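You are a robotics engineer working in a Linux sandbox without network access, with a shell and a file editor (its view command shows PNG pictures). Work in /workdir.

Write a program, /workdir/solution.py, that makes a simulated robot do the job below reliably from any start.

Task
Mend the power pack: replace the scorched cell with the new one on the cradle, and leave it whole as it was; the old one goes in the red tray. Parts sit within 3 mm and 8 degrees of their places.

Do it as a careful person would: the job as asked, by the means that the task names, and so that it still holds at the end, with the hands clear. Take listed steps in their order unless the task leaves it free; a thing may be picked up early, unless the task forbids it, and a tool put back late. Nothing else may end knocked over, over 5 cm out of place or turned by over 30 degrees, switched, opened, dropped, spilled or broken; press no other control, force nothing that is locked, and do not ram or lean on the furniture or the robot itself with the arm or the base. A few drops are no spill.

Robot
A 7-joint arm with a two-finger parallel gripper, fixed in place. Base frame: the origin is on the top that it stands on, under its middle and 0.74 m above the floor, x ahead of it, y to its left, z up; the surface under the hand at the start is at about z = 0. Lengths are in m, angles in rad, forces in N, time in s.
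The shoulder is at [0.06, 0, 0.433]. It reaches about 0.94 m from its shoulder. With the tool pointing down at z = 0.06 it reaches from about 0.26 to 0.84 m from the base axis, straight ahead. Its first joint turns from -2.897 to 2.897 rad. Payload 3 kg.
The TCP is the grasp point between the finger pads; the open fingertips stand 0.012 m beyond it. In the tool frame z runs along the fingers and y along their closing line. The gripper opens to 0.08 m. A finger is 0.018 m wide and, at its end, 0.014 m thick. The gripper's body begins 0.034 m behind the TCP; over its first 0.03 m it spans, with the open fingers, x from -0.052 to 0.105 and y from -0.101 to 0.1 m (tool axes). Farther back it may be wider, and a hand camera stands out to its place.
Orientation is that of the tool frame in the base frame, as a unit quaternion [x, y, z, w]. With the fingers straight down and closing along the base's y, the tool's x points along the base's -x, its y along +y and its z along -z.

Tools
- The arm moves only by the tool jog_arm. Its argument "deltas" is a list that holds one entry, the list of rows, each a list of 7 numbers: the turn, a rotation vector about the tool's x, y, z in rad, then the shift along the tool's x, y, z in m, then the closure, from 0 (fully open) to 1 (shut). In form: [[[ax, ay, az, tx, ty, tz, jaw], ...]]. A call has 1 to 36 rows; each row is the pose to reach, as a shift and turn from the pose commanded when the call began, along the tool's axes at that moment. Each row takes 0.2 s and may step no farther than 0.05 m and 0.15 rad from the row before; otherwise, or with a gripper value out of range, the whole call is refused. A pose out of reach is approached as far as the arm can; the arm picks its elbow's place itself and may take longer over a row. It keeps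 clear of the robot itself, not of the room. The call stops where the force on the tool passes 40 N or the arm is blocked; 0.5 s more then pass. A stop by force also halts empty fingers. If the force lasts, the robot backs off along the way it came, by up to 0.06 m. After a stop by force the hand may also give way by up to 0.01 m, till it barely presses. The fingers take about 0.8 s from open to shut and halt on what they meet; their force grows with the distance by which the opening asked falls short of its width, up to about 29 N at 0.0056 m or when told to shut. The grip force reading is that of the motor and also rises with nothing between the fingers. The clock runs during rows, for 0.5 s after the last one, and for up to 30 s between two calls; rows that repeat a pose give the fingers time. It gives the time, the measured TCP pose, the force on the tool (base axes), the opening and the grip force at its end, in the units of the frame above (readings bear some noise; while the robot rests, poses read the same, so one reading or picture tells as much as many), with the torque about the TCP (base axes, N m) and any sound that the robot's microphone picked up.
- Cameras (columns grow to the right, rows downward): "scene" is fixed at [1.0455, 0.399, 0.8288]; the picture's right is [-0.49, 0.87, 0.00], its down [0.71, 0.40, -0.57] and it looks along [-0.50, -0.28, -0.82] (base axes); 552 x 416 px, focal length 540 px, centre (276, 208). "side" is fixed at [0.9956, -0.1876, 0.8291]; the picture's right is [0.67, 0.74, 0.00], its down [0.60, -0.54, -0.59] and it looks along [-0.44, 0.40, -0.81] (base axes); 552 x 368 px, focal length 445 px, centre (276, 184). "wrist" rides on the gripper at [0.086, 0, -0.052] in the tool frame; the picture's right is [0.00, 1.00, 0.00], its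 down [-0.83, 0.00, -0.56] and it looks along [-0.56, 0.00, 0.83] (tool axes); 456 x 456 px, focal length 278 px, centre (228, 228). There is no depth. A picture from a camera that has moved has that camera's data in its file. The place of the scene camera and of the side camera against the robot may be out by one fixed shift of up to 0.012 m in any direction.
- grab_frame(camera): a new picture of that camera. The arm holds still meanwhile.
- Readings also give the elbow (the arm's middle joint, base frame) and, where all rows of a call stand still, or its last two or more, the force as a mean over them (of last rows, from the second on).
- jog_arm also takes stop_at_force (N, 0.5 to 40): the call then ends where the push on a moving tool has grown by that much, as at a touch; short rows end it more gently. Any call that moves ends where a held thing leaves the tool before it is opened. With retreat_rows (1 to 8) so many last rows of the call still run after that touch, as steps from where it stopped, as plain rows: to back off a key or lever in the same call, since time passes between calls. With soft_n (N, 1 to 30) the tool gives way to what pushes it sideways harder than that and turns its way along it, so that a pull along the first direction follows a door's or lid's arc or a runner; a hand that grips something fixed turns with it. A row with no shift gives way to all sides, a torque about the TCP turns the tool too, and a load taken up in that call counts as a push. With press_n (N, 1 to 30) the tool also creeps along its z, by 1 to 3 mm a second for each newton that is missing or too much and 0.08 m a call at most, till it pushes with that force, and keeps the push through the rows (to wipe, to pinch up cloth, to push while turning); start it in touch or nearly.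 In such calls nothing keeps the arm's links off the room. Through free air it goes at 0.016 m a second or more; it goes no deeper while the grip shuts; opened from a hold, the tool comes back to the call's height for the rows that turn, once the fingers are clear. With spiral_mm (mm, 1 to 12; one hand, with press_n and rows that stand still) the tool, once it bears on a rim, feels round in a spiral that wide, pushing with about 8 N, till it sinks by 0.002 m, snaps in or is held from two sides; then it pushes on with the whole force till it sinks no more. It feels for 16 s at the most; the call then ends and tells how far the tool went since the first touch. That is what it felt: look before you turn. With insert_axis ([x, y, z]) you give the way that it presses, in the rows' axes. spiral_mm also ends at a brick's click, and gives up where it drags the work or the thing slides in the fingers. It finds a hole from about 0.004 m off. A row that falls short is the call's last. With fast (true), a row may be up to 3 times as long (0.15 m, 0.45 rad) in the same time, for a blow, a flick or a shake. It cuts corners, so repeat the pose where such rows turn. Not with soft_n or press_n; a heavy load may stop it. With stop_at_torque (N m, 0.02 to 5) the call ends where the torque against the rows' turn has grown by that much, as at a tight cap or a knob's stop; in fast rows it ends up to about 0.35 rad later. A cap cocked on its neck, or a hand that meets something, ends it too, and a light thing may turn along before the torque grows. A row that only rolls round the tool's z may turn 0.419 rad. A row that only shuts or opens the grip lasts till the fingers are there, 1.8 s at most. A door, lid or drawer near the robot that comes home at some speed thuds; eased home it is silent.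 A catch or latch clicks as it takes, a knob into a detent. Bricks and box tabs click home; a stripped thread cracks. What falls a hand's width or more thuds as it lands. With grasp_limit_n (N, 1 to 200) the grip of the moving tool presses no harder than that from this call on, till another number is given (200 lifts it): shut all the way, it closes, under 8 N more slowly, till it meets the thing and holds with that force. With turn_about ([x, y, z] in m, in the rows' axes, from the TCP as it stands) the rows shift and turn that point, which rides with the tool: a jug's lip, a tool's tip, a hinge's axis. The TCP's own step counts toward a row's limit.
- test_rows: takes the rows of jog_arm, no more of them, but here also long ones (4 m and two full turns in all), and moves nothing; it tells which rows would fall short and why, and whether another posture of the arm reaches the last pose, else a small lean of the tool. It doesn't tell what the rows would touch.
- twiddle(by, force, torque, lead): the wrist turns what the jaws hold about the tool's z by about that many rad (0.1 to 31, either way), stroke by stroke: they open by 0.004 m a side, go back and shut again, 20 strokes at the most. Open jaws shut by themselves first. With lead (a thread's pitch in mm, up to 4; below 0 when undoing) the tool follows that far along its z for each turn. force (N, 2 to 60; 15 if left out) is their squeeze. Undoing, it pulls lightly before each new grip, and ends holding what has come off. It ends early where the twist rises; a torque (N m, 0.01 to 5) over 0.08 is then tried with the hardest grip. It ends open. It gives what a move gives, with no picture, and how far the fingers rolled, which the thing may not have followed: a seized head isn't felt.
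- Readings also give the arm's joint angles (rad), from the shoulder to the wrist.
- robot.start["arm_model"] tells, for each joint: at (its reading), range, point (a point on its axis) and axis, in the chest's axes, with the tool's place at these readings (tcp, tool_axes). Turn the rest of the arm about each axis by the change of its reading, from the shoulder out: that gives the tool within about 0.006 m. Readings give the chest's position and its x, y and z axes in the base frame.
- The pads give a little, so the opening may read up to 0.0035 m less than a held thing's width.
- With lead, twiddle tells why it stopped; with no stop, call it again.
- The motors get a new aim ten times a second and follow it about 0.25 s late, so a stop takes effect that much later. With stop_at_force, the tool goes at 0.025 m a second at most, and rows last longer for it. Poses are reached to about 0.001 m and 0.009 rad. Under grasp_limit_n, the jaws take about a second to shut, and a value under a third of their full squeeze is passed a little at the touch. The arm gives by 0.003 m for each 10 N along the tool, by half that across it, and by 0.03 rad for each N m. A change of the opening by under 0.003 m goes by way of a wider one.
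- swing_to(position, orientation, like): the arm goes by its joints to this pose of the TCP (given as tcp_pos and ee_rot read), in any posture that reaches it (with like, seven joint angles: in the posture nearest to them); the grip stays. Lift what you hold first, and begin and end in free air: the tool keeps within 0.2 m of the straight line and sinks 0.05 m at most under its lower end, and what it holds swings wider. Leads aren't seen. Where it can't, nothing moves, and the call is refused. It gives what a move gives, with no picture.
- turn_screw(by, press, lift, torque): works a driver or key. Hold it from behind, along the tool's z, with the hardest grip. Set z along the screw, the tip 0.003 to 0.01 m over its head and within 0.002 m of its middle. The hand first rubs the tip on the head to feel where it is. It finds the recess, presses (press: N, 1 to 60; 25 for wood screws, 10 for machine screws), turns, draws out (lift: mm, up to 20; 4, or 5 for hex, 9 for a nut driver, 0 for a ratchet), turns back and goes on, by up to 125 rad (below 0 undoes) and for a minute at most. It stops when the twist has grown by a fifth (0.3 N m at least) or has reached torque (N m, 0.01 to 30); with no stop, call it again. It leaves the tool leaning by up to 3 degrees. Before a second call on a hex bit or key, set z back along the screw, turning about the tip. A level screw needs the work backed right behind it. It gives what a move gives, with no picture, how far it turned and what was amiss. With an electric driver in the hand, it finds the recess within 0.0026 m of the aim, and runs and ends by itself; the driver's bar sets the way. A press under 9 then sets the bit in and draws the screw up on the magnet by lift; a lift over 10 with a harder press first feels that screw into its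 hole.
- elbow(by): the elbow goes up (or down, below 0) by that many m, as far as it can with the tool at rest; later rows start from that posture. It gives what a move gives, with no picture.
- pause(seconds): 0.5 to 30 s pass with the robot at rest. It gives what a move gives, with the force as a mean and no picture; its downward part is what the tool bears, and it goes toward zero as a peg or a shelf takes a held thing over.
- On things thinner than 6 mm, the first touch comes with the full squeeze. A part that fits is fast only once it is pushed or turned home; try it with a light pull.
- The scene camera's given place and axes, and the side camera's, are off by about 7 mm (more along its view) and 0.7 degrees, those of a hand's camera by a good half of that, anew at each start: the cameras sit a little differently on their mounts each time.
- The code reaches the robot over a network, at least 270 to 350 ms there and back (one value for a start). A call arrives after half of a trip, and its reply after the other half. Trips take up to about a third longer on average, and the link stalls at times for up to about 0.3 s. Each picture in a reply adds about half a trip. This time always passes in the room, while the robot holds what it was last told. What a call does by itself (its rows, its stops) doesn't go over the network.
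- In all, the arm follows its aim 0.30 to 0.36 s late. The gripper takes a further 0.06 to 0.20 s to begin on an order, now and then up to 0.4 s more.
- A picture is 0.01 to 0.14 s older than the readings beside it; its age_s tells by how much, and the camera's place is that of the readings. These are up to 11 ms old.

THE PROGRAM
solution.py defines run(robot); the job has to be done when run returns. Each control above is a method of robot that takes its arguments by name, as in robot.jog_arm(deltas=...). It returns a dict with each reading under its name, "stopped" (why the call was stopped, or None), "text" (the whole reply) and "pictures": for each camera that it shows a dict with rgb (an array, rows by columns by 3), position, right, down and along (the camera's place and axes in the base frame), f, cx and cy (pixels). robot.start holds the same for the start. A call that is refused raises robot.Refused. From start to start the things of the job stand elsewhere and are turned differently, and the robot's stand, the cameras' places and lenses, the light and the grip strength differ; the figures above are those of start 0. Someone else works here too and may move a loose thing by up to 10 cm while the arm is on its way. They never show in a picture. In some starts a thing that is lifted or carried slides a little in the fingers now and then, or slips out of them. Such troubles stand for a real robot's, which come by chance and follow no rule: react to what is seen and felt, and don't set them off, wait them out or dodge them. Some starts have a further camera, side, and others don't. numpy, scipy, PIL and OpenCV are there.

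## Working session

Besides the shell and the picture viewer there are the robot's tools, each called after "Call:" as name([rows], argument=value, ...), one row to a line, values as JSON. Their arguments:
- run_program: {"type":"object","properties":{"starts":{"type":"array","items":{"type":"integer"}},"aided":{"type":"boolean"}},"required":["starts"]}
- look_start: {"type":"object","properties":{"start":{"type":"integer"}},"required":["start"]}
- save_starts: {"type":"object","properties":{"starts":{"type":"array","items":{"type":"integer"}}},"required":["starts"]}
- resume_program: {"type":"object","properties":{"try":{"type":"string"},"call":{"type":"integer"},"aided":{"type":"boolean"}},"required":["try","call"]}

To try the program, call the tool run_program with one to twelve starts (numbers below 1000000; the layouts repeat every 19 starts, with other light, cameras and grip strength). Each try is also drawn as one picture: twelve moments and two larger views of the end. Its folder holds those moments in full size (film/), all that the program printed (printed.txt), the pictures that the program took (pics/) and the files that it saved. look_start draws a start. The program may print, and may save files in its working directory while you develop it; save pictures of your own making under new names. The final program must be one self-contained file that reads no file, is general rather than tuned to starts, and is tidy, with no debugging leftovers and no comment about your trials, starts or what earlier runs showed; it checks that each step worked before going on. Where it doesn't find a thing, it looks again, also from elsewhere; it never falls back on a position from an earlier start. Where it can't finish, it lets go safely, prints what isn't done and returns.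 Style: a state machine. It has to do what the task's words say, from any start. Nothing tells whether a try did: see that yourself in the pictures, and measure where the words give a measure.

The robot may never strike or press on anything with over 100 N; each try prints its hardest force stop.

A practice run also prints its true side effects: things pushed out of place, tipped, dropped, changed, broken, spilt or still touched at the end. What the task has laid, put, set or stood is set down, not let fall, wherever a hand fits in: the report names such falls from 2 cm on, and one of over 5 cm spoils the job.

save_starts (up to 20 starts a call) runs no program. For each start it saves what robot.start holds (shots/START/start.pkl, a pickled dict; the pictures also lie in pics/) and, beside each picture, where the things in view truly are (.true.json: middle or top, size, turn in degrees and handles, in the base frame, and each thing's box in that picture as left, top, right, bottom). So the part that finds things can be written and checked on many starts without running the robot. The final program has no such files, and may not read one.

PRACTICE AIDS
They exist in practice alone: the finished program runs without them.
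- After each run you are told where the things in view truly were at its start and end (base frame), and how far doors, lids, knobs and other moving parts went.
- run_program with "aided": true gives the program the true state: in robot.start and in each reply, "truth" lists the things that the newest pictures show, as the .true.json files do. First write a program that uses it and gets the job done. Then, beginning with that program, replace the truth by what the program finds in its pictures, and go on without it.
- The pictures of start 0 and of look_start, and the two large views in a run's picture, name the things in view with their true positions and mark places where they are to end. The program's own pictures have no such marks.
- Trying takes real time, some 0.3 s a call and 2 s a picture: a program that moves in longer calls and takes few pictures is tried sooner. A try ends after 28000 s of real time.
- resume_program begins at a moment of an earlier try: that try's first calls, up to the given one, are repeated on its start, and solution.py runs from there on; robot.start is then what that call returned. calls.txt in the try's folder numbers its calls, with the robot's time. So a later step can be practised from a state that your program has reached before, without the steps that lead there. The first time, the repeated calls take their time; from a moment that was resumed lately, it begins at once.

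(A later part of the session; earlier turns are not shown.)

```bash
cd /workdir; sed -n 1,330p src/f_job.py
```

```text
# --------------------------------------------------------------------------------------------- job

BAY_PLACES = (-0.1065, -0.0355, 0.0355, 0.1065)
POCKET = pose(z=0.0095)     # the board's place on the retainer
LETTERING = lattice((-0.045, -0.013, 0.017), (0.045, 0.013, 0.017), 0.002)      # on the cover's top
MOST_STATES, MOST_SETBACKS = 400, 25
FOUND = 0.55            # the share of a part's edges that a picture has to show where it is expected
RECOGNISED = 0.66       # the same where it is not

Grip = namedtuple('Grip', 'cost face opening tool held')


def overhead(place, height, turn=0.0, back=0.0):
    """A tool pose that has the camera look down on a place from the robot's side, turned by so much."""
    spot = pose(*place[:2, 3], height, yaw=azimuth(place) + math.pi + turn) @ pose(back)
    return within_reach(spot @ DOWN @ pose(pitch=0.3) @ pose(*-HAND_CAMERA[:3, 3]))


def apart(shape, first, second):
    """The farthest that a corner of a shape moves from one pose to another."""
    return norm(apply(first, shape.corners) - apply(second, shape.corners), axis=1).max()


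def share_of(views, material, points):
    """How much these points in the room look like a material."""
    values = np.concatenate([view.read(view.likeness(material), points) for view in views])
    return np.nansum(values) / max(np.isfinite(values).sum(), 1)


def red_end_first(views, place):
    """A cell's pose, turned end for end if its red band lies behind."""
    band = lattice((0.023, -0.003, 0.008), (0.029, 0.003, 0.008), 0.002)
    return max((place, place @ HALF_TURN), key=lambda way: share_of(views, 'red', apply(way, band)))


def lettering_misplaced(views, place):
    """Whether the cover at this pose would have its white lettering where the views show its dark hollow."""
    votes = 0
    for view, side in itertools.product(views, (1, -1)):
        eye = (inv(place) @ view.eye)[:3, 3]
        light = view.read(view.tone[..., 0], apply(place, side * LETTERING))
        if side * eye[2] - COVER.high[2] > 0.25 * norm(eye) and np.isfinite(light).mean() > 0.4:
            votes += side * np.sign(np.nanpercentile(light, 97) + 1.05)
    return votes < 0


def squared(held):
    """The pose that a thing takes between flat pads: centred, and with its y along their closing line."""
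    across = held[:3, 1] * np.sign(held[1, 1])
    result = pose(0, 0, 0, *np.cross(across, (0, 1, 0))) @ held
    result[:3, 3] = held[:3, 3] * (1, 0, 1)
    return result


class Job:
    """The state machine. Each state is a method that returns the next state."""

    def __init__(self, robot):
        self.robot, self.arm = robot, Arm(robot)
        self.bench = self.part = self.goal = None
        self.plan = []
        self.setbacks = self.misses = self.searches = 0

    def run(self):
        state = self.survey
        for _ in range(MOST_STATES):
            try:
                state = state()
            except (Trouble, self.robot.Refused) as trouble:
                print(f'Setback: {trouble}.')
                self.setbacks += 1
                state = self.recover if self.setbacks < MOST_SETBACKS else self.give_up
            except Failure as failure:
                print(f'Stopping: {failure}.')
                state = self.give_up
            if state in (None, self.give_up):
                break
        if state:
            self.give_up()

    # ---- helpers

    def load(self):
        return self.part if self.part and self.part.held is not None else None

    def go(self, goal, roughly=False):
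        """Take the hand, and its load, to the goal or as near over it as is free."""
        arm, bench, load = self.arm, self.bench, self.load()
        arm.untwist(bench.pack @ pose(0, bench.side * 0.15))
        arm.travel(bench.route(arm.aim, bench.cleared(goal, arm.opening, load), arm.opening, load), roughly)

    def look_from(self, tool):
        self.go(tool, roughly=True)
        return self.arm.look()

    def look_round(self, place, height):
        """Three views of a place, from different sides."""
        if not self.load():
            self.arm.opening = FULL_OPENING
        return [self.look_from(overhead(place, height, turn, 0.45 * height)) for turn in (0.8, -0.3, -1.4)]

    def look_over(self, part, grip):
        """A view from just over a grip that shows the part's near end well."""
        self.arm.opening = FULL_OPENING
        return self.look_from(raised(grip, 0.07) @ pose(max(part.shape.high[0] - 0.06, 0)))

    def blockers(self, part):
        return [(thing.shape, thing.place) for thing in self.bench.things
                if thing not in (part, self.bays, self.tray) and thing.place is not None]

    def twins(self, part):
        """Where the other things of the part's shape lie."""
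        others = [other.place for other, _ in self.plan if other is not part and other.place is not None
                  and (other.kind is part.kind or other.is_cell and part.is_cell)]
        if part.is_cell:
            bays = [self.bench.pack @ pose(x, 0, 0.024) for x in BAY_PLACES]
            others += [bay for bay in bays if norm((bay - part.seat)[:3, 3]) > 0.01]
        return others

    def in_twin(self, part, points):
        """Which points lie in another thing of the part's shape."""
        inside = np.zeros(len(points), bool)
        for twin in self.twins(part):
            inside |= (abs(apply(inv(twin), points)) < part.shape.high + 0.004).all(1)
        return inside

    def in_tray(self, place):
        return (abs(apply(inv(self.tray.place), place[:3, 3])) < (0.065, 0.055, 0.018)).all()

    def ahead(self, part):
        """The heading of a part's seat in the pack: none or half a turn."""
        return math.pi * (part.seat[:3, 0] @ self.bench.pack[:3, 0] < 0)

    def grips(self, part):
        """The ways to grip a part, from the most natural to the most awkward."""
        faces = [part.face, pose(yaw=math.pi / 2) @ part.face] if part in self.clips else [part.face]
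        for face, turn, pitch in itertools.product(faces, (0, math.pi), (0, -0.15, 0.15, -0.3, 0.3, 0.5, *LEANS)):
            frame, (low, high) = part.place @ inv(face), part.extent(face)
            rise = (part.kind.rise + 0.003 * abs(pitch) if face[2, 2] > 0.5 else
                    max(low[2] + 0.016, high[2] - (0.005 if part.is_bar else 0.011)))
            lean = pose(yaw=turn) @ DOWN @ pose(pitch=pitch)
            cost = (3 * abs(pitch) + 8 * part.laying(inv(lean) @ face)[0] + 0.2 * (turn != self.ahead(part))
                    + 4 * (face is not part.face and face[2, 2] > 0.5))
            for shift, roll, room in itertools.product(
                    np.array([0, -1, 1, -2, 2]) * min(high[0] / 4, 0.012),
                    (0, -0.15, 0.15) if part.is_cell else (0,), (ROOM, 0.008)):
                yield Grip(cost + 25 * abs(shift) + 2 * abs(roll) + (room < 0.01), face, part.span(face) + room,
                           frame @ pose(shift, 0, rise, roll=roll) @ lean, inv(pose(shift, 0, rise) @ lean) @ face)

    def suits_seat(self, part, held, spare=0.0):
        """Whether a part that is held so can go straight into its seat, with some travel to spare."""
        tool = part.seat @ inv(held)
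        return (tool[2, 2] < -math.cos(0.17) and abs(held[1, 1]) > 0.9
                and not (part.is_cell and abs(held[0, 3]) > 0.012 - spare) and self.arm.reaches(raised(tool, -spare)))

    def choose_grip(self, part):
        """The best grip that has room and is in reach; None if other things leave no room for one."""
        bench, grips = self.bench, []
        for opening, group in itertools.groupby(sorted(self.grips(part), key=lambda grip: grip.opening),
                                                lambda grip: grip.opening):
            group = list(group)
            tools, hand = [grip.tool for grip in group], hand_points(opening)
            doubts = np.maximum(bench.depths(tools, hand, 0, bench.things), 0) * (part.at != 'seat')
            depths = bench.depths(tools, hand, 0.002, [part, self.bays]) * (part.at != 'seat')
            for grip, doubt, depth in zip(group, doubts, depths):
                failures = sum(norm(vector(inv(tried) @ grip.tool) * (10, 10, 10, 1, 1, 1)) < 0.1
                               for tried in (part.place @ inv(held) for held in part.poor_holds))
                if depth < doubt + 0.001:
                    grips.append(grip._replace(cost=grip.cost + 100 * min(doubt, 0.05) + 2 * failures))
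        grips.sort(key=lambda grip: grip.cost)
        direct = (grip for grip in grips if self.goal == 'seat' and grip.cost < grips[0].cost + 3
                  and self.suits_seat(part, grip.held, 0.005))
        return next((grip for grip in itertools.chain(direct, grips)
                     if self.arm.reaches(raised(grip.tool, 0.025), grip.tool)), None)

    def has_room(self, part, spot):
        """Whether the hand can let go of its part at this spot, and then grip it again or tip it over."""
        bench, tools = self.bench, [spot @ inv(part.held)]
        if spot[2, 2] > 0.5:
            tools.append(spot @ pose(z=part.kind.rise, yaw=self.ahead(part)) @ DOWN)
        hand = hand_points(max(part.width, part.kind.width) + ROOM)
        return (all(map(wrist_allows, tools)) and bench.is_free(part, spot, 0.012)
                and bench.depths(tools, hand, 0.006, [part], -1).max() < 0
                and (spot[2, 2] > 0.5 or not part.is_bar or bench.rolls(part, spot, 0.012)))

    def table_spot(self, part):
        """A free pose on the table for the held part that the arm reaches, away from the new cell."""
        lying, shun = part.laying(part.held)[1], self.bench.pack if part is self.new else self.new.place
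        for turn in self.ahead(part) + np.array([0, -0.5, 0.5, 1]) * math.pi:
            spots = (spot for spot in self.bench.spots(part, pose(yaw=turn) @ lying, shun)
                     if self.has_room(part, spot))
            for spot in itertools.islice(spots, 0, 120, 8):
                tool = spot @ inv(part.held)
                if self.arm.reaches(raised(tool, 0.03), tool):
                    return spot
        raise Failure(f'there is no room on the table for the {part.name}')

    def tray_spot(self, part):
        """A pose in the tray for the held cell that the arm reaches."""
        inward = pose(*self.tray.place[:3, 3], yaw=azimuth(self.tray.place) + math.pi)
        ahead = HALF_TURN if part.held[0, 0] < 0 else UPRIGHT
        for shift, lean in ((0, 0), (0.012, 0), (0.022, 0), (0.02, 0.15), (0.02, 0.3), (0.02, 0.5)):
            spot = inward @ pose(shift, 0, 0.013 + 0.03 * lean, pitch=lean) @ ahead
            tool = spot @ inv(part.held)
            if self.arm.reaches(raised(tool, 0.03), raised(tool, -0.006)):
                return spot
        raise Failure('the tray is out of reach')

    def find_tray(self, views, around):
        ground = Ground(around, 0.5, 0.004)
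        score, place = ground.rectangles(ground.evidence(views, 'red', 0.015),
                                         ground.evidence(views, 'table', 0), (0.14, 0.12), 0.01)[0]
        if score > 0.25:
            self.tray.place = place

    def possible_fit(self, views, guess, spread, axes=None):
        """A fit of the part whose support is cut by as much of it as would lie inside other things."""
        part, blockers = self.part, self.blockers(self.part)
        fit = align(views, part.shape, guess, spread, blockers, axes)
        edges = apply(fit.pose, part.shape.edges['point'])
        buried = [edges[:, 2] < -0.002, *(other.buries(apply(inv(where), edges), 0.002) for other, where in blockers)]
        twin = self.in_twin(part, fit.pose[None, :3, 3])[0]
        return fit._replace(support=fit.support - np.any(buried, 0).mean() - twin)

    def best_fit(self, views, lead):
        """The likeliest fit of the part near a lead, and the face that it then lies on."""
        bench, part, ranking = self.bench, self.part, []
        spread = (0.02, 0.015, 0.01, 0 if part.is_cell else 0.45 if part.is_bar else 0.2, 0.15, 0.3)
        for face, turn in itertools.product(part.kind.faces, range(0, 360, 30 if part in self.clips else 180)):
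            frame = at_height(lead @ pose(yaw=math.radians(turn)), -part.extent(face)[0][2])
            frame = raised(frame, min(np.median(bench.tops(apply(frame @ face, part.points()), 0, [part])), 0.04))
            fit = self.possible_fit(views, frame @ face, spread, frame)
            body = apply(fit.pose, part.points())
            afloat = ramp(body[:, 2].min() - bench.tops(body, 0.003, [part]).max(), 0.0025, 0.0075)
            unturned = fit.pose[:3, 2] @ part.place[:3, 2] > 0.7
            inverted = part is self.cover and lettering_misplaced(views, fit.pose)
            ranking.append((fit.support - 0.2 * afloat + 0.03 * unturned - 0.1 * inverted, fit, face))
        _, fit, face = max(ranking, key=lambda entry: entry[0])
        if part.is_bar:     # its long edges fit wherever it has slid along them
            slides = [self.possible_fit(views, fit.pose @ pose(x), (0.015, 0.002, 0.002, 0.03, 0.02, 0.02))
                      for x in np.linspace(-0.1, 0.1, 9)]
            fit = max(fit, *slides, key=lambda slid: slid.support - 0.3 * norm((slid.pose - fit.pose)[:3, 3]))
        return fit, face

    def check_hold(self):
        """See how the part sits between the fingers."""
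        arm, part = self.arm, self.part
        view = arm.look()
        if abs(arm.width - part.width) > 0.003:
            raise Trouble(f'the {part.name} is not in the fingers')
        along = 0.006 if part is not self.cover else 0      # the cover's ends are out of sight
        fit = align([view], part.shape, arm.tool @ part.held, (along, 0.0005, 0.01, 0.003, 0.2, 0.003),
                    self.blockers(part), arm.tool @ pose(*part.held[:3, 3]))
        if fit.support > FOUND:
            part.held = inv(arm.tool) @ fit.pose
        part.place = arm.tool @ part.held
        return view

    def check_board(self, views):
        """See whether the board still rides in its pocket on the retainer."""
        board, retainer = self.board, self.retainer
        pocket = retainer.place @ POCKET
        if board.place is None:
            fit = align(views, BOARD, pocket, (0.004, 0.003, 0.001, 0, 0, 0.04))
            if fit.support < FOUND or apart(BOARD, fit.pose, pocket) > 0.003:
                board.place, board.at, board.leads = pocket, None, [pocket]
        retainer.shape = RETAINER if board.place is None else BARE_RETAINER

    def let_go(self):
        arm, part = self.arm, self.part
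        part.place, part.held = arm.tool @ part.held, None
        arm.set_fingers(part.width + ROOM)
        arm.rise(0.04)

    # ---- states

    def survey(self):
        """Find the pack, and map the table round it from above."""
        arm = self.arm
        views = [View(picture, Camera()) for name, picture in self.robot.start['pictures'].items()
                 if name != 'wrist']
        ground = Ground(pose(*SHOULDER), 0.8, 0.005)
        seen = views + [arm.first_view]
        pack = ground.rectangles(ground.evidence(seen, 'black', 0.035), ground.evidence(seen, 'table', 0),
                                 (0.31, 0.045), 0.035)[0][1]
        if pack[:2, 0] @ (SHOULDER - pack[:2, 3]) < 0:
            pack = pack @ HALF_TURN
        arm.opening, above = FULL_OPENING, []
        for x, y in ((0.15, -0.17), (-0.05, -0.17), (-0.05, 0.24), (0.15, 0.22)):
            arm.untwist(pack)
            high = at_height(arm.aim, max(arm.aim[2, 3], 0.39))
            arm.travel(line(arm.aim, high) + line(high, overhead(pack @ pose(x, y), 0.47)), roughly=True)
            above.append(arm.look(relearn=not above))
        fit = align(above, CLOSED_PACK, pack, (0.03, 0.03, 0, 0, 0, 0.07))
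        self.bench = Bench(fit.pose, above + views)
        self.overview = above
        return self.calibrate

    def calibrate(self):
        """Learn the pack's exact pose and the hand camera's seat on its mount from close views."""
        camera, bench = self.arm.camera, self.bench
        across = bench.side * 1.3
        views = [self.look_from(bench.pack @ pose(x, bench.side * y, z, yaw=turn) @ DOWN)
                 for x, y, z, turn in ((0.05, 0, 0.25, 0), (0.08, 0.03, 0.15, across),
                                       (-0.1, 0.03, 0.15, across), (-0.17, 0, 0.11, 0), (0.105, 0, 0.11, 0))]
        fits = []
        for depth in (0, -0.008, 0.008):
            fit, camera.mount = Fit(bench.pack, 0, None), pose(z=depth)
            for shift, turn in ((0.008, 0.015), (0.002, 0.005)):
                fit = align(views, CLOSED_PACK, fit.pose, (shift, shift, 0, 0, 0, turn, *[shift] * 3, *[turn] * 3))
                camera.mount = camera.mount @ fit.mount
            fits.append(fit._replace(mount=camera.mount))
        bench.pack, support, camera.mount = max(fits, key=lambda fit: fit.support)
        if support < RECOGNISED:
            raise Trouble('the pack is not where it seemed to be')
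        return self.take_stock

    def take_stock(self):
        """List the parts and their goals, and find the new cell and the tray."""
        bench, pack = self.bench, self.bench.pack
        self.old, self.new = Part('scorched cell', None, (-0.2, 0.1)), Part('new cell', None, (-0.2, 0.1), 'aside')
        self.retainer = Part('retainer', pack @ pose(z=0.0315), (-0.01, 0.082))
        self.board = Part('board', self.retainer.seat @ POCKET, (-0.2, 0.16))
        self.clips = [Part('clip', pack @ pose(x, 0, 0.0265), (x / 2, 0.14)) for x in (0.1065, -0.1065)]
        self.cover = Part('cover', pack @ pose(z=0.032), (-0.02, 0.22))
        self.board.place = None         # it rides on the retainer, whose shape includes it
        self.plan = [(self.old, 'tray')]
        self.plan += [(part, 'seat') for part in (self.new, self.retainer, self.board, *self.clips, self.cover)]
```

```bash
cd /workdir; sed -n 330,640p src/f_job.py
```

```text
        self.plan += [(part, 'seat') for part in (self.new, self.retainer, self.board, *self.clips, self.cover)]
        self.bays, self.tray = Thing('cells', BAYS, pack), Thing('tray', TRAY)
        bench.things = [Thing('stand', STAND, np.eye(4)), Thing('holder', HOLDER, pack), self.bays, self.tray,
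                        *(part for part, _ in self.plan)]
        self.find_tray(self.overview, pack)
        if self.tray.place is None:
            raise Trouble('the tray is nowhere to be seen')
        ground = Ground(pack, 0.5, 0.004)
        spots = ground.rectangles(ground.evidence(self.overview, 'purple', 0.012),
                                  ground.evidence(self.overview, 'table', 0), (0.052, 0.014), 0.016, 2)
        self.new.leads = [raised(spot, 0.009) for _, spot in spots]
        self.new.place = self.new.leads[0]
        return self.next_step

    def next_step(self):
        """Take up the first part that is not at its goal, after all that belongs over it is out of the way."""
        waiting = [index for index, (part, goal) in enumerate(self.plan) if part.at != goal]
        if not waiting:
            return self.finish
        over = [part for part, _ in self.plan[waiting[0] + 1:]
                if part.at != 'aside' and part.place is not None]
        self.part, self.goal = (over[-1], 'aside') if over else self.plan[waiting[0]]
        self.searches = 0
        if self.part.seat is None:
            return self.inspect_cells if self.part is self.old else self.read_polarity
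        return self.identify if self.part.leads else self.locate

    def inspect_cells(self):
        """The scorched cell is the one that has lost its purple."""
        pack = self.bench.pack
        views = [self.look_from(pack @ pose(x, 0, 0.14) @ DOWN) for x in (0.08, -0.06)]
        top = lattice((-0.018, -0.003, 0.032), (0.018, 0.003, 0.032), 0.002)
        shares = sorted((share_of(views, 'purple', apply(pack @ pose(x), top)), x) for x in BAY_PLACES)
        if shares[0][0] > 0.7 * shares[1][0]:
            raise Trouble('no one cell stands out as scorched')
        self.old.seat = self.old.place = red_end_first(views, pack @ pose(shares[0][1], 0, 0.024))
        return self.next_step

    def read_polarity(self):
        """The new cell's red end goes to the red plus mark in the empty bay."""
        bay = self.old.seat
        view = self.look_from(self.bench.pack @ pose((inv(self.bench.pack) @ bay)[0, 3], 0, 0.1) @ DOWN)
        mark = lattice((0.015, -0.005, -0.0085), (0.024, 0.005, -0.0085), 0.001)
        shares = [share_of([view], 'red', apply(way, mark)) for way in (bay, bay @ HALF_TURN)]
        self.new.seat = (bay @ HALF_TURN if shares[1] > shares[0] + 0.2 else bay) @ pose(0.0008)
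        return self.next_step

    def locate(self):
        """Look at the part from just over its grip."""
        part, grip = self.part, self.choose_grip(self.part)
        if grip is None:
            return self.nudge
        view = self.look_over(part, grip.tool)
        fit = align([view], part.shape, part.place, (0.006, 0.006, 0, 0, 0, 0.05), self.blockers(part),
                    level(part.place @ inv(part.face)))
        if fit.support < FOUND:
            return self.search
        part.place = fit.pose
        fallen = part.is_bar and part.face[2, 2] < 0.5 and tilt(part.place @ inv(part.face)) < 0.01
        return self.tip if fallen and self.bench.rolls(part, part.place, 0.004) else self.grasp

    def nudge(self):
        """Draw the part into the open, with the shut fingertips on its top."""
        arm, bench, part = self.arm, self.bench, self.part
        frame, top = level(part.place @ inv(part.face)), apply(part.place, part.shape.corners)[:, 2].max()
        touches = [at_height(frame, top + 0.012) @ pose(yaw=turn * math.pi / 2) @ DOWN for turn in range(4)]
        touches = [touch for touch in touches if arm.reaches(touch)]
        hand, body = hand_points(part.width + ROOM), apply(part.place, part.points())
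        passable = max(top / 3, min(bench.tops(body, -0.001, [part]).max(), top - 0.005))
        for shift in sorted(lattice((-0.08, -0.08, 0), (0.08, 0.08, 0), 0.01), key=norm)[1:] if touches else ():
            grip = pose(*shift) @ at_height(frame, 0.016) @ DOWN
            way = (body + share * shift for share in np.linspace(0.2, 1, 5))
            if (slack(grip) > 0.02 and bench.depths([grip], hand, 0.008, [part]) < 0
                    and not any(bench.tops(points, -0.001, [part]).max() > passable for points in way)):
                break
        else:
            raise Failure(f'the fingers can neither get round the {part.name} nor move it')
        touch = touches[bench.depths(touches, hand_points(0), 0.002, [part]).argmin()]
        arm.opening = 0.0
        self.go(touch)
        if not arm.feel(at_height(touch, frame[2, 3] + 0.01), 2) or arm.tool[2, 3] > touch[2, 3] + 0.004:
            raise Trouble(f'the {part.name} is not under the fingers')
        arm.follow(line(arm.aim, pose(*shift) @ arm.aim, 0.004), press_n=3, stop_at_force=15)
        part.place = pose(*shift) @ part.place
        raise Trouble(f'the {part.name} lay too close to something')

    def grasp(self):
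        arm, bench, part = self.arm, self.bench, self.part
        choice = self.choose_grip(part)
        if choice is None:
            return self.nudge
        _, part.face, arm.opening, grip, _ = choice
        part.poor_holds.append(inv(grip) @ part.place)
        bench.admit(grip, arm.opening)
        self.go(grip)
        arm.settle(within_reach(at_height(grip, arm.aim[2, 3])), 0.0012)
        if arm.feel(grip, 6) and arm.tool[2, 3] > grip[2, 3] + 0.003:
            raise Trouble(f'the fingers met something over the {part.name}')
        arm.settle(grip, 0.001, 2)
        arm.set_fingers(0.0)
        if abs(arm.width - part.width) > 0.002:
            arm.set_fingers(choice.opening)
            raise Trouble(f'the fingers did not close on the {part.name}')
        part.held = squared(inv(arm.tool) @ part.place @ inv(part.face)) @ part.face
        part.at, part.poor_holds = None, part.poor_holds[:-1]
        return self.lift

    def lift(self):
        arm, part = self.arm, self.part
        top = self.bench.cleared(arm.aim, arm.width, part)
        if part.kind.snaps and arm.follow(line(arm.aim, raised(arm.aim, 0.006), 0.003)):
            raise Trouble(f'the {part.name} does not come off')
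        arm.travel(line(arm.aim, top, 0.02), roughly=True)
        self.check_hold()
        return self.carry

    def carry(self):
        """Take the part to just over its goal; or to the table, if it has to be gripped afresh for that."""
        part = self.part
        if self.goal == 'seat' and not self.suits_seat(part, part.held):
            part.poor_holds.append(part.held)
            self.goal = 'aside'
            raise Trouble(f'the {part.name} needs a better grip')
        self.target = (part.seat if self.goal == 'seat' else
                       self.table_spot(part) if self.goal == 'aside' else self.tray_spot(part))
        tool = self.target @ inv(part.held)
        self.bench.admit(tool, part.width + ROOM)
        self.go(tool)
        return self.insert if self.goal == 'seat' else self.set_down

    def set_down(self):
        """Lower the part until the table or the tray bears it."""
        arm, part = self.arm, self.part
        view = self.check_hold()
        floor = apply(at_height(level(self.target), 0.004), lattice((-0.035, -0.03, 0), (0.035, 0.03, 0), 0.005))
        if self.goal == 'tray' and share_of([view], 'red', floor) < 0.5:
            return self.seek_tray
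        tool = self.target @ inv(part.held)
        if not arm.feel(raised(tool, 0.005), 3):
            arm.feel(raised(tool, -0.012), 3, 0.002)
        if arm.tool[2, 3] > tool[2, 3] + 0.008:
            arm.rise(0.02)
            if self.goal == 'tray':
                return self.seek_tray
            self.bench.things.append(Thing('obstacle', part.shape, self.target))
            raise Trouble(f'something lies under the {part.name}')
        self.let_go()
        if part.is_cell or self.target[2, 2] < 0.999 or self.misses:
            part.leads = [part.place]
        else:
            part.place, part.face = at_height(level(part.place), self.target[2, 3]), UPRIGHT
        part.at = 'aside'
        return self.next_step

    def tip(self):
        """Roll a bar that has fallen over on to its next face."""
        arm, part = self.arm, self.part
        way, tipped = self.bench.rolls(part, part.place, 0.004)[0]
        arm.opening = part.kind.width + ROOM
        self.go(way[0])
        arm.feel(raised(way[0], 0.004), 6)
        arm.settle(raised(way[0], 0.004), 0.0005)
        arm.feel(raised(way[0], -0.002), 3, 0.001)
        depth = np.clip(way[0][2, 3] - arm.tool[2, 3] + 0.001, 0, 0.0025)
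        arm.follow([raised(tool, -depth) for tool in way], stop_at_force=15)
        part.place, part.leads = tipped, [tipped]
        raise Trouble(f'the {part.name} had fallen over')

    def seek_tray(self):
        """The tray has been moved: find it again."""
        self.find_tray(self.look_round(self.tray.place, 0.32), self.tray.place)
        raise Trouble('the tray was not under the hand')

    def insert(self):
        """Lower the part into its seat, squaring it up at each stage."""
        arm, part, retainer = self.arm, self.part, self.retainer
        view, aside = self.check_hold(), 0.0
        if part in self.clips:      # its legs have to pass the retainer, wherever that lies
            fit = align([view], retainer.shape, retainer.place, (0.002, 0.003, 0.002, 0.3, 0, 0.01),
                        self.blockers(retainer))
            top = inv(part.seat) @ fit.pose @ pose(z=0.004)
            aside = top[1, 3] - top[0, 3] * top[1, 0] / top[0, 0]
            if fit.support < FOUND or abs(aside) > 0.003 or tilt(top) > 0.2:
                retainer.at, retainer.leads, self.goal = None, [retainer.place], 'aside'
                raise Trouble('the retainer has shifted')
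        tool, start = part.seat @ inv(part.held), arm.aim[2, 3]
        arm.sounds = ''
        for height in part.kind.stages:
            stage = part.seat @ pose(0, aside * (height > 0.01), height) @ inv(part.held)
            if arm.feel(stage, 4):
                break
            arm.settle(stage, 0.0005)
        else:
            arm.feel(raised(tool, -0.004), 8)
        if 'snap' in arm.sounds if part.kind.snaps else arm.tool[2, 3] < tool[2, 3] + 0.004:
            self.let_go()
            return self.verify
        arm.travel(line(arm.aim, at_height(tool, start + 0.004), 0.02))
        self.misses += 1
        if self.misses % 3 == 0:
            self.goal = 'aside'
        raise Trouble(f'the {part.name} did not go in')

    def verify(self):
        """See that the part lies in its seat."""
        part = self.part
        view = self.look_over(part, at_height(level(self.arm.aim), part.seat[2, 3] + part.kind.rise) @ DOWN)
        fit = align([view], part.shape, part.seat, (0.003, 0.003, 0.002, 0, 0.01, 0.02), self.blockers(part))
        if fit.support < FOUND or apart(part.shape, fit.pose, part.seat) > 0.006:
            raise Trouble(f'the {part.name} is not in its seat')
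        part.place, part.at, self.misses = at_height(level(fit.pose), part.seat[2, 3]), 'seat', 0
        if part is self.board:
            part.place = None
        if part in (self.board, self.retainer):
            self.board.seat = self.retainer.place @ POCKET
            self.check_board([view])
        return self.next_step

    def recover(self):
        """Go on with the part if it is still held; if not, back away and look for it."""
        arm, part = self.arm, self.part
        if part is None:
            return self.survey
        if self.load():
            if abs(arm.width - part.width) < 0.003:
                return self.lift
            part.place, part.held = arm.tool @ part.held, None
        elif part.place is not None and not part.leads:
            part.leads = [part.place @ inv(part.face)]
        if arm.width > 0.004:
            arm.set_fingers(min(max(arm.width + 0.008, arm.opening), FULL_OPENING))
        arm.rise(0.04)
        if part.place is None or part.seat is None:
            return self.next_step
        return self.identify if part.leads else self.search

    def search(self):
        """Look round the part's last known place for what may be it, from higher up each time."""
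        bench, part = self.bench, self.part
        self.searches += 1
        if self.searches > 4:
            raise Failure(f'the {part.name} is nowhere to be seen')
        height = 0.18 + 0.06 * self.searches
        last = at_height(level(part.place @ inv(part.face)), -part.shape.low[2])
        part.place, part.face, part.at = last, UPRIGHT, None
        views = self.look_round(last, height)
        ground = Ground(last, height + part.shape.high[0], 0.003)
        free = (bench.tops(ground.points, 0.004, [part]) == 0) & bench.ground.lookup(bench.bare, ground.points)
        unknown = ~self.in_twin(part, ground.points + (0, 0, 0.02))
        spots = [(0.2, last), (0.15, part.seat @ pose(0, bench.side * 0.028)), (0.15, part.seat)]
        for trust, inside in (
                (1.0, ground.covered(views, 19 if part in self.clips else 3) * free.reshape(ground.shape)),
                (0.5, ground.evidence(views, part.kind.material, 0.02) * unknown.reshape(ground.shape))):
            spots += [(trust * score / (1 + 4 * norm((spot - last)[:2, 3])), spot) for score, spot
                      in ground.rectangles(inside, 1 - inside, 2 * part.shape.high[:2], 0.01, 3) if score > 0.1]
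        for _, spot in sorted(spots, key=lambda entry: -entry[0]):
            if all(norm((spot - lead)[:2, 3]) > 0.015 for lead in part.leads):
                part.leads.append(spot)
        return self.identify

    def identify(self):
        """Look closely at the likeliest lead, and try the part there in each way that it can lie."""
        part = self.part
        if part is self.retainer:
            part.shape = BARE_RETAINER
        lead = part.leads[0]
        for _ in range(2):
            views = self.look_round(lead, 0.15 + 0.6 * part.shape.high[0])
            fit, face = self.best_fit(views, level(lead))
            if fit.support < RECOGNISED or norm((fit.pose - lead)[:2, 3]) < 0.03:
                break
            lead = fit.pose
        part.leads.pop(0)
        if fit.support < RECOGNISED:
            return self.identify if part.leads else self.search
        frame, resting = fit.pose @ inv(face), -part.extent(face)[0][2]
        if part.is_cell:
            frame = level(frame) @ pose(pitch=-math.asin(frame[2, 0]))
        elif fit.pose[:3, 0] @ part.place[:3, 0] < 0:       # its ends look alike: take the smaller turn
            frame, face = frame @ HALF_TURN, HALF_TURN @ face @ HALF_TURN
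        if apart(part.shape, frame, at_height(level(frame), resting)) < 0.004:
            frame = at_height(level(frame), resting)
        part.place, part.face, part.leads, self.searches = frame @ face, face, [], 0
        if part is self.retainer:
            self.check_board(views)
        if part is self.old and self.in_tray(part.place):
            part.at = 'tray'
        return self.next_step

    def finish(self):
        self.arm.rise(0.06)
        print('The pack is mended.')

    def give_up(self):
        """Set down what is held, back away, and say what is left to do."""
        arm, self.goal = self.arm, 'aside'
        mishaps = (Trouble, Failure, self.robot.Refused)
        with contextlib.suppress(*mishaps):
            if self.load():
                self.lift()()
        with contextlib.suppress(*mishaps):
            if self.load():
                arm.feel(at_height(arm.aim, 0.01), 3)
            arm.set_fingers(min(arm.width + ROOM, FULL_OPENING))
            arm.rise(0.08)
        left = [f'the {part.name} is not in its {goal}' for part, goal in self.plan if part.at != goal]
        print(f'Not done: {"; ".join(left) or "the pack is untouched"}.')


def run(robot):
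    Job(robot).run()
```

```bash
cd /workdir; cat src/z_hook.py; cat dev/ed.py; cat dev/inj_roll.py; ls dev runs
```

```text
# ---- DEV HOOK
import pickle as _pickle, time as _time, traceback as _tb
_L = dict(truth=[], t=0, n=0, calls=0, log=[], job=None, state='')
_T0 = _time.time()
_out = open('log.txt', 'w'); _print = print; _notes = []
def print(*a):
    t = ' '.join(map(str, a)); _out.write(t + '\n'); _out.flush()
    if t.startswith(('Setback', 'Stopping', 'Not done', 'The pack', 'END', 'Traceback', 'NOTE')): _print(f"{_L['t']:.0f} {t}"[:1500])
def _mm(v, n=1): return ' '.join(f'{x*1000:.{n}f}' for x in v)
_NAMES = {'cover': 'battery cover', 'clip': 'steel clip', 'retainer': 'cell retainer', 'scorched cell': 'scorched cell', 'new cell': 'cell', 'board': 'circuit board'}
def _true(name, near):
    c = [t for t in _L['truth'] if 'centre' in t and (t['name'] == _NAMES.get(name, name) or name == 'board' and 'board' in t['name'] and 'clip' not in t['name'])]
    return min(c, key=lambda t: norm(np.array(t['centre']) - near[:3, 3])) if c else None
def _off():
    a = _L['job'].arm
    return np.mean(a.offsets, 0)
def _cmp(name, place):
    t = _true(name, place)
    if t is None: return ''
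    T = pose(*np.array(t['centre']) + _off(), yaw=math.radians(t['yaw']))
    d = inv(level(place)) @ T
    return f"true-est[{_mm(d[:3,3])} yaw {math.degrees(wrap(heading(d))):.1f} tilt {t['tilt']}]"
def _pk(place):
    j = _L['job']
    if j.bench is None: return ''
    v = vector(inv(j.bench.pack) @ place)
    return f'({_mm(v[:3])} | {_mm(v[3:], 0)})'
class _Robot:
    def __init__(s, r): s.r = r; s.start = r.start; s.Refused = r.Refused
    def __getattr__(s, k):
        f = getattr(s.r, k)
        def call(**kw):
            if _time.time() - _T0 > 2200 or _L["calls"] > 800: raise RuntimeError('dev limit')
            o = f(**kw); _L['calls'] += k != 'test_rows'
            if 'truth' in o: _L['truth'] = o['truth']
            _L['t'] = o.get('time', _L['t'])
            if k in ('jog_arm', 'swing_to') and (max(abs(o['joint angles'][2]), abs(o['joint angles'][4])) > 1.1 or k == 'swing_to'): print('      q', k, np.round(o['joint angles'], 2).tolist(), 'elbow', np.round(o['elbow'], 2).tolist())
            if k == 'test_rows': print('      test_rows short', o.get('would fall short'))
            if k == 'grab_frame':
                _L['n'] += 1
                j = _L['job']
                _L['log'].append(dict(n=_L['n'], call=_L['calls'], state=_L['state'], part=j.part and j.part.name, truth=o.get('truth'), width=j.arm.width, camera=kw['camera'], tcp=j.arm.reading))
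            if o.get('stopped') and 'changed by as much' not in o['stopped']: print(f"      STOP call {_L['calls']} t {_L['t']}: {o['stopped'][:100]} w {o['width']}")
            if k == 'jog_arm' and 'short' in o['text']: print('      SHORT', _pk(_L['job'].arm.aim), o['tcp_pos'], np.round(o['joint angles'], 2).tolist(), o['text'][:250].replace('\n', ' '))
            if o.get('heard'): print('      heard', o['heard'])
            return o
        return call
_align = align
def align(views, shape, guess, spread, blockers=(), axes=None):
    t0 = _time.process_time(); f = _align(views, shape, guess, spread, blockers, axes); j = _L['job']
    name = 'retainer' if shape in (RETAINER, BARE_RETAINER) else j.part.name if j.part else 'cover'
    if _L['state'] != 'identify' or f.support > 0.6:
        print(f"      fit#{_L['n']} {f.support:.2f} moved[{_mm(vector(inv(guess) @ f.pose))}] {_pk(f.pose)} {_cmp(name, f.pose)}" + (f' mount {_mm(vector(j.arm.camera.mount @ f.mount))}' if len(spread) > 6 else ''))
    return f
def _wrap_state(name):
    f = getattr(Job, name)
    def g(self):
        _L['state'] = name
        if name not in ('next_step',): print(f"{_L['t']:6.1f} c{_L['calls']} {name} {self.part.name if self.part else ''} {self.goal or ''}")
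        if name == 'search': print('      last', _pk(self.part.place))
        sr = self.searches; r = f(self)
        if name == 'search': print('      leads', *map(_pk, self.part.leads))
        if name == 'identify' and sr and r.__name__ == 'next_step':
            t = _true(self.part.name, self.part.place)
            if t: print('NOTE', self.part.name, 'lies', _pk(pose(*t['centre'], yaw=math.radians(t['yaw']))), 'tilt', t['tilt'], t['foot_top_z'], '->', r.__name__, _cmp(self.part.name, self.part.place))
        if name == 'take_stock':
            print('      side', self.bench.side, 'cell', _pk(self.new.place), _cmp('new cell', self.new.place), 'tray', _pk(self.tray.place))
        if name == 'grasp' and self.part.held is not None: print('      held', _mm(vector(DOWN @ self.part.held)), 'w', self.arm.width)
        return r
    g.__name__ = name
    setattr(Job, name, g)
_src = [n for n in vars(Job) if callable(getattr(Job, n))]
for _n in _src[_src.index('survey'):]:
    if getattr(Job, _n).__code__.co_argcount == 1 : _wrap_state(_n)
_feel = Arm.feel
def _feel2(self, goal, force, *a):
    r = _feel(self, goal, force, *a)
    if r: print(f"      touch {force} at {_mm((inv(level(goal)) @ self.tool)[:3, 3])} from goal")
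    return r
Arm.feel = _feel2
import os as _os, re as _re
_START = int(_re.search(r'start(\d+)', _os.getcwd()).group(1))
class _P(_pickle.Pickler):
    def persistent_id(self, o): return _CONST.get(id(o))
class _U(_pickle.Unpickler):
    def persistent_load(self, k): return _BYNAME[k]
def _consts():
    d = {k: v for k, v in globals().items() if k.isupper() and isinstance(v, (Shape, np.ndarray))}
    d.update({'K' + k: v for k, v in KINDS.items()}); return d
_BYNAME = _consts(); _CONST = {id(v): k for k, v in _BYNAME.items()}
def _flat(o, seen):
    if id(o) in _CONST: return ('C', _CONST[id(o)])
    if isinstance(o, (Job, Arm, Bench, Thing, Camera, Ground)):
        if id(o) not in seen:
            seen[id(o)] = None
            seen[id(o)] = (type(o).__name__, {k: _flat(v, seen) for k, v in vars(o).items() if k not in ('robot', 'first_view', 'overview')})
        return ('O', id(o))
    if isinstance(o, (list, tuple)): return ('L' if isinstance(o, list) else 'T', [_flat(v, seen) for v in o])
    return ('V', o)
def _save(j, name):
    seen = {}; top = _flat(j, seen); _pickle.dump((top, seen), open(name, 'wb'))
def _load(name, r):
    top, seen = _pickle.load(open(name, 'rb')); objs = {k: object.__new__(globals()[v[0]]) for k, v in seen.items()}
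    def un(t):
        k, v = t
        return _BYNAME[v] if k == 'C' else objs[v] if k == 'O' else v if k == 'V' else [un(x) for x in v] if k == 'L' else tuple(un(x) for x in v)
    for k, (_, d) in seen.items(): vars(objs[k]).update({a: un(b) for a, b in d.items()})
    j = un(top); j.robot = j.arm.robot = r; return j
def run(robot):
    r = _Robot(robot); _L['truth'] = robot.start.get('truth', [])
    if 'arm_model' not in r.start: r.start['arm_model'] = _pickle.load(open('/workdir/shots/0/start.pkl', 'rb'))['arm_model']
    if 'pictures' not in r.start or 'wrist' not in r.start['pictures']: r.start['pictures'] = robot.grab_frame(camera='wrist')['pictures']
    j = Job.__new__(Job); _L['job'] = j; j.__init__(r)
    try:
        exec(open('/workdir/dev/inject.py').read(), globals())
        _main(j, r)
    except Exception: print(_tb.format_exc())
    print('END t', _L['t'], 'calls', _L['calls'], 'pics', _L['n'], 'setbacks', j.setbacks)
    _pickle.dump(dict(log=_L['log'], pack=j.bench and j.bench.pack, mount=j.arm.camera.mount, offset=_off(), tall=j.bench and j.bench.tall, bare=j.bench and j.bench.bare, frame=j.bench and j.bench.ground.frame), open('log.pkl', 'wb'))
A,B,C,D,E,F,H=['/workdir/src/'+n for n in 'a_head.py b_models.py c_vision.py d_arm.py e_bench.py f_job.py z_hook.py'.split()]
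def sub(path, old, new):
    s = open(path).read()
    assert s.count(old) == 1, (s.count(old), path, old)
    open(path, 'w').write(s.replace(old, new))
def between(path, first, last, new):
    """replace from the start of `first` up to (not including) `last`"""
    s = open(path).read(); i = s.index(first); j = s.index(last, i + 1)
    open(path, 'w').write(s[:i] + new + s[j:])
exec(open('/workdir/dev/inj_base.py').read(), globals())
def _t(name):
    for cam in ('wrist', 'scene'):
        c = [t for t in _L['job'].robot.grab_frame(camera=cam)['truth'] if t['name'] == name]
        if c: return c[0]
def _y(j, t): return (inv(j.bench.pack) @ np.r_[t['centre'] + _off(), 1])[1] * 1000
_note = Arm.note
def _note2(self, reply):
    _note(self, reply); self.force = np.array(reply['ft_force'])
Arm.note = _note2
def _until(j, cond):
    st = j.survey
    while not (st.__name__ == 'next_step' and cond()):
        try: st = st()
        except Trouble as e: print('Setback', e); st = j.recover
def _pose_of(j, p, N, k):
    """k quarter turns towards pack +y from upright"""
    t = _t(N)
    for _ in range(3):
        if t is None: j.arm.opening = 0.08; j.go(raised(j.arm.aim, 0.08), True); t = _t(N)
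    f = at_height(pose(*t['centre'] + _off(), yaw=math.radians(t['yaw'])), 0)
    if f[:2, 0] @ j.bench.pack[:2, 0] < 0: f = f @ HALF_TURN
    face = pose(roll=-k * math.pi / 2); mid = (p.shape.low + p.shape.high) / 2
    return raised(f, sum(t['foot_top_z']) / 2) @ face @ pose(*-mid), face, t
def _roll(j, p, N, k, d, variant, steps=1):
    arm = j.arm; p.place, p.face, t0 = _pose_of(j, p, N, k); j.part = p
    flip = UPRIGHT if d > 0 else HALF_TURN
    log = variant(j, p, flip, (lambda: _t(N)) if steps > 1 else None)
    arm.rise(0.04); t = _t(N) or _pose_of(j, p, N, k)[2]
    k2 = round(t['tilt'] / 90)
    _res.setdefault(f'{k}>{k + d}', []).append(('ok' if k2 == k + d else 'F' if k2 == k else 'X') + f"{d * (_y(j, t) - _y(j, t0)):.0f}" + log)
    return k2

_res = {}
def _until2(j, cond):
    st = j.next_step
    while not (st.__name__ == 'next_step' and cond()):
        try: st = st()
        except Trouble as e: print('Setback', e); st = j.recover
_ts = Job.take_stock
def take_stock(self):
    s = _ts(self)
    if COVERTEST: self.cover.spot = (-0.02, 0.2)
    else:
        self.cover.spot = (-0.02, 0.28); self.board.spot = (-0.22, 0.2)
        for c in self.clips: c.spot = (c.spot[0], 0.22)
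    return s
Job.take_stock = take_stock
def _main(j, r):
    if COVERTEST:
        _until(j, lambda: j.cover.at == 'aside'); p, N = j.cover, 'battery cover'
    else:
        _until(j, lambda: all(c.at == 'aside' for c in getattr(j, 'clips', [j])))
        j.board.place = j.retainer.place @ POCKET; j.board.at = None; j.retainer.shape = BARE_RETAINER
        j.retainer.spot = (-0.01, 0.125)
        _until2(j, lambda: j.retainer.at == 'aside'); p, N = j.retainer, 'cell retainer'
    k, d = 0, 1
    try:
        for n in range(20):
            d = 1 if k <= 0 else -1 if k >= 2 else d
            k = _roll(j, p, N, k, d, VARIANT)
    finally: print('NOTE', N, _res)
dev:
cal0.npy
cal0b.npy
clr.py
col0.py
col1.py
col2.py
core.py
e1.py
e10.py
e11.py
e2.py
e3.py
e4.py
e5.py
e6.py
e7.py
e8.py
e9.py
ed.py
f1.py
f2.py
f3.py
geo0.py
geo1.py
geo2.py
geo3.py
geo4.py
inj_base.py
inj_roll.py
inj_tip.py
inject.py
k1.py
kin.py
lib0.py
maps.py
mont.py
p1.py
p2.py
p3.py
s1.py
s2.py
src_v1
src_v2
src_v3
src_v4
t1.py
t10.py
t11.py
t2.py
t3.py
t4.py
t5.py
t6.py
t7.py
t8.py
t9.py
track.py
x1.py
x2.py

runs:
002_start1
003_start0
004_start0
005_start0
006_start0
007_start0
008_start10
009_start4
009_start6
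011_start0
011_start1
011_start3
011_start4
011_start7
011_start8
012_start4
013_start0
013_start4
014_start2
015_start0
016_start0
017_start0
017_start1
017_start10
017_start13
017_start14
017_start15
017_start2
017_start3
017_start5
017_start9
018_start0
019_start0
019_start11
019_start12
019_start15
019_start16
019_start17
019_start18
019_start2
019_start3
019_start5
020_start5
021_start12
022_start0
022_start15
022_start18
022_start23
022_start25
022_start26
022_start27
022_start28
022_start29
022_start3
022_start32
022_start5
023_start18
023_start25
023_start32
023_start38
023_start39
023_start40
023_start41
023_start42
023_start43
023_start44
023_start45
023_start46
024_start18
024_start39
024_start43
024_start45
024_start46
024_start47
024_start48
024_start49
025_start45
026_start48
027_start48
028_start48
029_start48
030_start48
031_start48
032_start48
033_start50
033_start51
033_start52
033_start53
033_start54
033_start55
033_start56
033_start57
033_start58
033_start59
033_start60
033_start61
035_start59
036_start59
037_start44
037_start50
037_start52
037_start53
037_start54
037_start59
037_start62
037_start73
037_start76
037_start78
038_start0
038_start1
038_start45
038_start5
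038_start50
038_start53
038_start56
039_start10
039_start11
039_start12
039_start13
039_start14
039_start2
039_start3
039_start4
039_start6
039_start7
039_start8
039_start9
040_start2
041_start6
042_start11
042_start12
042_start3
042_start4
042_start6
042_start9
043_start11
043_start12
043_start3
043_start4
043_start6
043_start9
044_start3
```

View /workdir/start0/pics/000_scene.png

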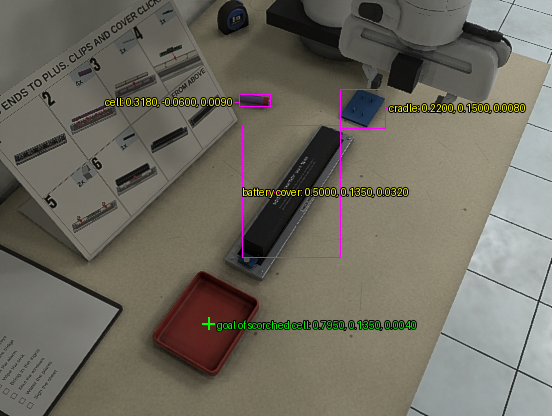

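```bash
cd /workdir; for f in runs/0*/log.txt; do if grep -q "left the tool" $f; then echo "== $f $(grep -c inject $f)"; grep -B3 -A0 "left the tool" $f | grep -E "^ *[0-9]+\.[0-9] c|left the tool" | cut -c1-120 | tail -4; grep "NOTE.*lies" $f | head -2 | cut -c1-170; tail -2 $f | cut -c1-100; fi; done 2>/dev/null | head -150
```

```text
== runs/017_start0/log.txt 0
      STOP call 104 t 196.4: stopped in row 15: the held thing left the tool; the commanded pose is now the measured one
 334.1 c186 lift clip seat
 337.0 c189 carry clip seat
      STOP call 190 t 341.2: stopped in row 13: the held thing left the tool; the commanded pose is now the measured one
NOTE new cell lies (107.5 -1.2 24.0 | 0 0 1) tilt 0 [0.015, 0.033] -> locate true-est[0.6 0.1 -1.8 yaw 0.2 tilt 0]
NOTE clip lies (-49.4 -141.3 11.0 | 0 0 18) tilt 0 [0.0, 0.023] -> locate true-est[2.6 1.5 -0.2 yaw -1.1 tilt 0]
Not done: clip to seat, cover to seat
END t 492.7 calls 264 pics 83 setbacks 6
== runs/017_start1/log.txt 0
      STOP call 102 t 201.4: stopped in row 13: the held thing left the tool; the commanded pose is now the measured one
1863.6 c1239 regrip clip seat
1863.6 c1239 carry clip aside
      STOP call 1240 t 1867.0: stopped in row 12: the held thing left the tool; the commanded pose is now the measured o
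NOTE new cell lies (107.1 96.5 9.0 | 0 0 -768) tilt 153 [-0.003, 0.022] -> locate true-est[0.4 -0.4 -0.9 yaw -0.1 tilt 153]
Not done: clip to aside, clip to seat, clip to seat, cover to seat
END t 1867.0 calls 1240 pics 230 setbacks 86
== runs/017_start9/log.txt 0
 927.0 c596 lift clip seat
 930.0 c599 carry clip seat
      STOP call 600 t 933.3: stopped in row 9: the held thing left the tool; the commanded pose is now the measured one 
Not done: clip to seat, clip to seat, cover to seat
END t 933.3 calls 600 pics 136 setbacks 41
== runs/019_start0/log.txt 0
 306.8 c144 lift new cell seat
 308.2 c146 carry new cell seat
      STOP call 147 t 312.2: stopped in row 13: the held thing left the tool; the commanded pose is now the measured one
NOTE new cell lies (182.0 194.1 9.0 | 0 0 -1255) tilt 0 [0.0, 0.018] -> identify true-est[0.5 0.4 -0.5 yaw -0.2 tilt 0]
NOTE new cell lies (182.0 194.1 9.0 | 0 0 -1255) tilt 0 [0.0, 0.018] -> locate true-est[0.5 0.1 -0.5 yaw -0.1 tilt 0]
The pack is mended.
END t 561.1 calls 283 pics 83 setbacks 3
== runs/022_start0/log.txt 0
      STOP call 132 t 274.5: stopped in row 1: the held thing left the tool; the commanded pose is now the measured one 
 447.5 c233 lift cover seat
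 450.2 c236 carry cover seat
      STOP call 237 t 453.7: stopped in row 10: the held thing left the tool; the commanded pose is now the measured one
NOTE cover lies (-18.3 -149.3 20.0 | 0 0 -16) tilt 90 [0.0, 0.04] -> next_step true-est[0.3 0.2 -0.0 yaw 179.9 tilt 90]
Not done: the cover is not in its seat.
END t 938.4 calls 512 pics 135 setbacks 25
== runs/022_start5/log.txt 0
  54.5 c25 lift cover aside
      STOP call 27 t 58.1: stopped in row 3: the held thing left the tool; the commanded pose is now the measured one w 
 131.8 c62 carry clip aside
      STOP call 63 t 136.2: stopped in row 12: the held thing left the tool; the commanded pose is now the measured one 
NOTE cover lies (-0.6 -2.0 33.0 | 0 0 1) tilt 0 [0.016, 0.05] -> next_step true-est[-0.8 -0.4 -0.7 yaw 0.0 tilt 0]
NOTE clip lies (-67.7 -76.4 11.0 | 0 0 1) tilt 0 [0.0, 0.023] -> next_step true-est[-0.2 0.2 -0.5 yaw 179.7 tilt 0]

END t 1892.2 calls 800 pics 222 setbacks 2
== runs/023_start45/log.txt 0
 265.4 c134 lift retainer seat
 267.0 c136 recover retainer seat
      STOP call 137 t 268.6: stopped in row 1: the held thing left the tool; the commanded pose is now the measured one 
The pack is mended.
END t 422.8 calls 225 pics 58 setbacks 2
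== runs/033_start50/log.txt 0
      STOP call 59 t 114.0: stopped in row 12: the held thing left the tool; the commanded pose is now the measured one 
 330.2 c153 lift new cell seat
 331.7 c155 recover new cell seat
      STOP call 156 t 333.2: stopped in row 1: the held thing left the tool; the commanded pose is now the measured one 
NOTE clip lies (88.5 -53.8 11.0 | 0 0 -104) tilt 0 [0.0, 0.023] -> next_step true-est[0.4 0.4 -0.5 yaw 0.2 tilt 0]
The pack is mended.
END t 544.4 calls 270 pics 72 setbacks 3
== runs/033_start56/log.txt 0
 163.9 c84 lift scorched cell tray
 165.6 c86 recover scorched cell tray
      STOP call 87 t 167.1: stopped in row 1: the held thing left the tool; the commanded pose is now the measured one w
The pack is mended.
END t 411.2 calls 213 pics 58 setbacks 2
== runs/037_start50/log.txt 0
 137.2 c69 carry retainer aside
      STOP call 70 t 141.2: stopped in row 10: the held thing left the tool; the commanded pose is now the measured one 
NOTE retainer lies (17.7 -50.0 6.0 | 0 0 -0) tilt 180 [0.0, 0.013] -> next_step true-est[0.4 0.2 -3.5 yaw 0.3 tilt 180]
NOTE board lies (22.6 -93.1 5.0 | 0 0 227) tilt 0 [0.0, 0.01] -> next_step true-est[-0.0 -0.0 0.0 yaw 0.1 tilt 0]
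Not done: the scorched cell is not in its tray; the new cell is not in its seat; the retainer is not
END t 923.9 calls 424 pics 115 setbacks 8
== runs/038_start1/log.txt 0
 225.7 c113 lift new cell seat
 227.1 c115 carry new cell seat
      STOP call 116 t 230.6: stopped in row 9: the held thing left the tool; the commanded pose is now the measured one 
NOTE new cell lies (145.2 139.5 9.0 | 0 0 -1082) tilt 13 [-0.002, 0.02] -> next_step true-est[-0.4 0.2 -0.4 yaw 0.4 tilt 13]
The pack is mended.
END t 452.2 calls 240 pics 63 setbacks 2
== runs/038_start45/log.txt 0
 167.5 c84 lift scorched cell tray
 169.1 c86 recover scorched cell tray
      STOP call 87 t 170.7: stopped in row 1: the held thing left the tool; the commanded pose is now the measured one w
NOTE cover lies (-28.7 -190.4 17.0 | 0 0 -17) tilt 0 [0.0, 0.034] -> next_step true-est[0.7 -0.4 -0.8 yaw 0.4 tilt 0]
The pack is mended.
END t 453.7 calls 231 pics 65 setbacks 2
== runs/038_start5/log.txt 0
 105.8 c56 carry clip aside
      STOP call 57 t 110.0: stopped in row 13: the held thing left the tool; the commanded pose is now the measured one 
NOTE clip lies (68.7 -71.4 9.0 | 0 0 1) tilt 90 [0.0, 0.018] -> next_step true-est[84.6 -44.3 3.2 yaw 3.1 tilt 90]
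Not done: the scorched cell is not in its tray; the new cell is not in its seat; the clip is not in 
END t 368.7 calls 146 pics 50 setbacks 2
== runs/039_start2/log.txt 2
 189.4 c82 lift clip aside
 192.4 c85 carry clip aside
      STOP call 86 t 197.1: stopped in row 16: the held thing left the tool; the commanded pose is now the measured one 
      STOP call 135 t 323.5: the held thing left the tool; the commanded pose is now the measured one w 0.0
NOTE clip lies (-133.4 -90.8 9.0 | 0 0 1554) tilt 90 [0.0, 0.018] -> next_step true-est[-0.3 0.7 -0.1 yaw -179.6 tilt 90]
NOTE clip lies (-85.3 -124.7 9.0 | 0 0 2479) tilt 90 [0.0, 0.018] -> next_step true-est[-0.5 -0.1 -0.1 yaw 179.7 tilt 90]
Not done: the clip is not in its seat; the clip is not in its seat; the cover is not in its seat.
END t 1648.8 calls 716 pics 182 setbacks 25
== runs/042_start9/log.txt 0
 108.0 c52 lift clip aside
 111.0 c55 carry clip aside
      STOP call 56 t 114.9: stopped in row 12: the held thing left the tool; the commanded pose is now the measured one 
NOTE clip lies (78.9 -57.4 11.0 | 0 0 1) tilt 0 [0.0, 0.023] -> next_step true-est[0.1 -0.5 -0.5 yaw 0.2 tilt 0]
NOTE ainer 2->1 FAIL dy 2 tilt 180 e 0.7 depth 1.1
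END t 452.3 calls 246 pics 60 setbacks 0
```

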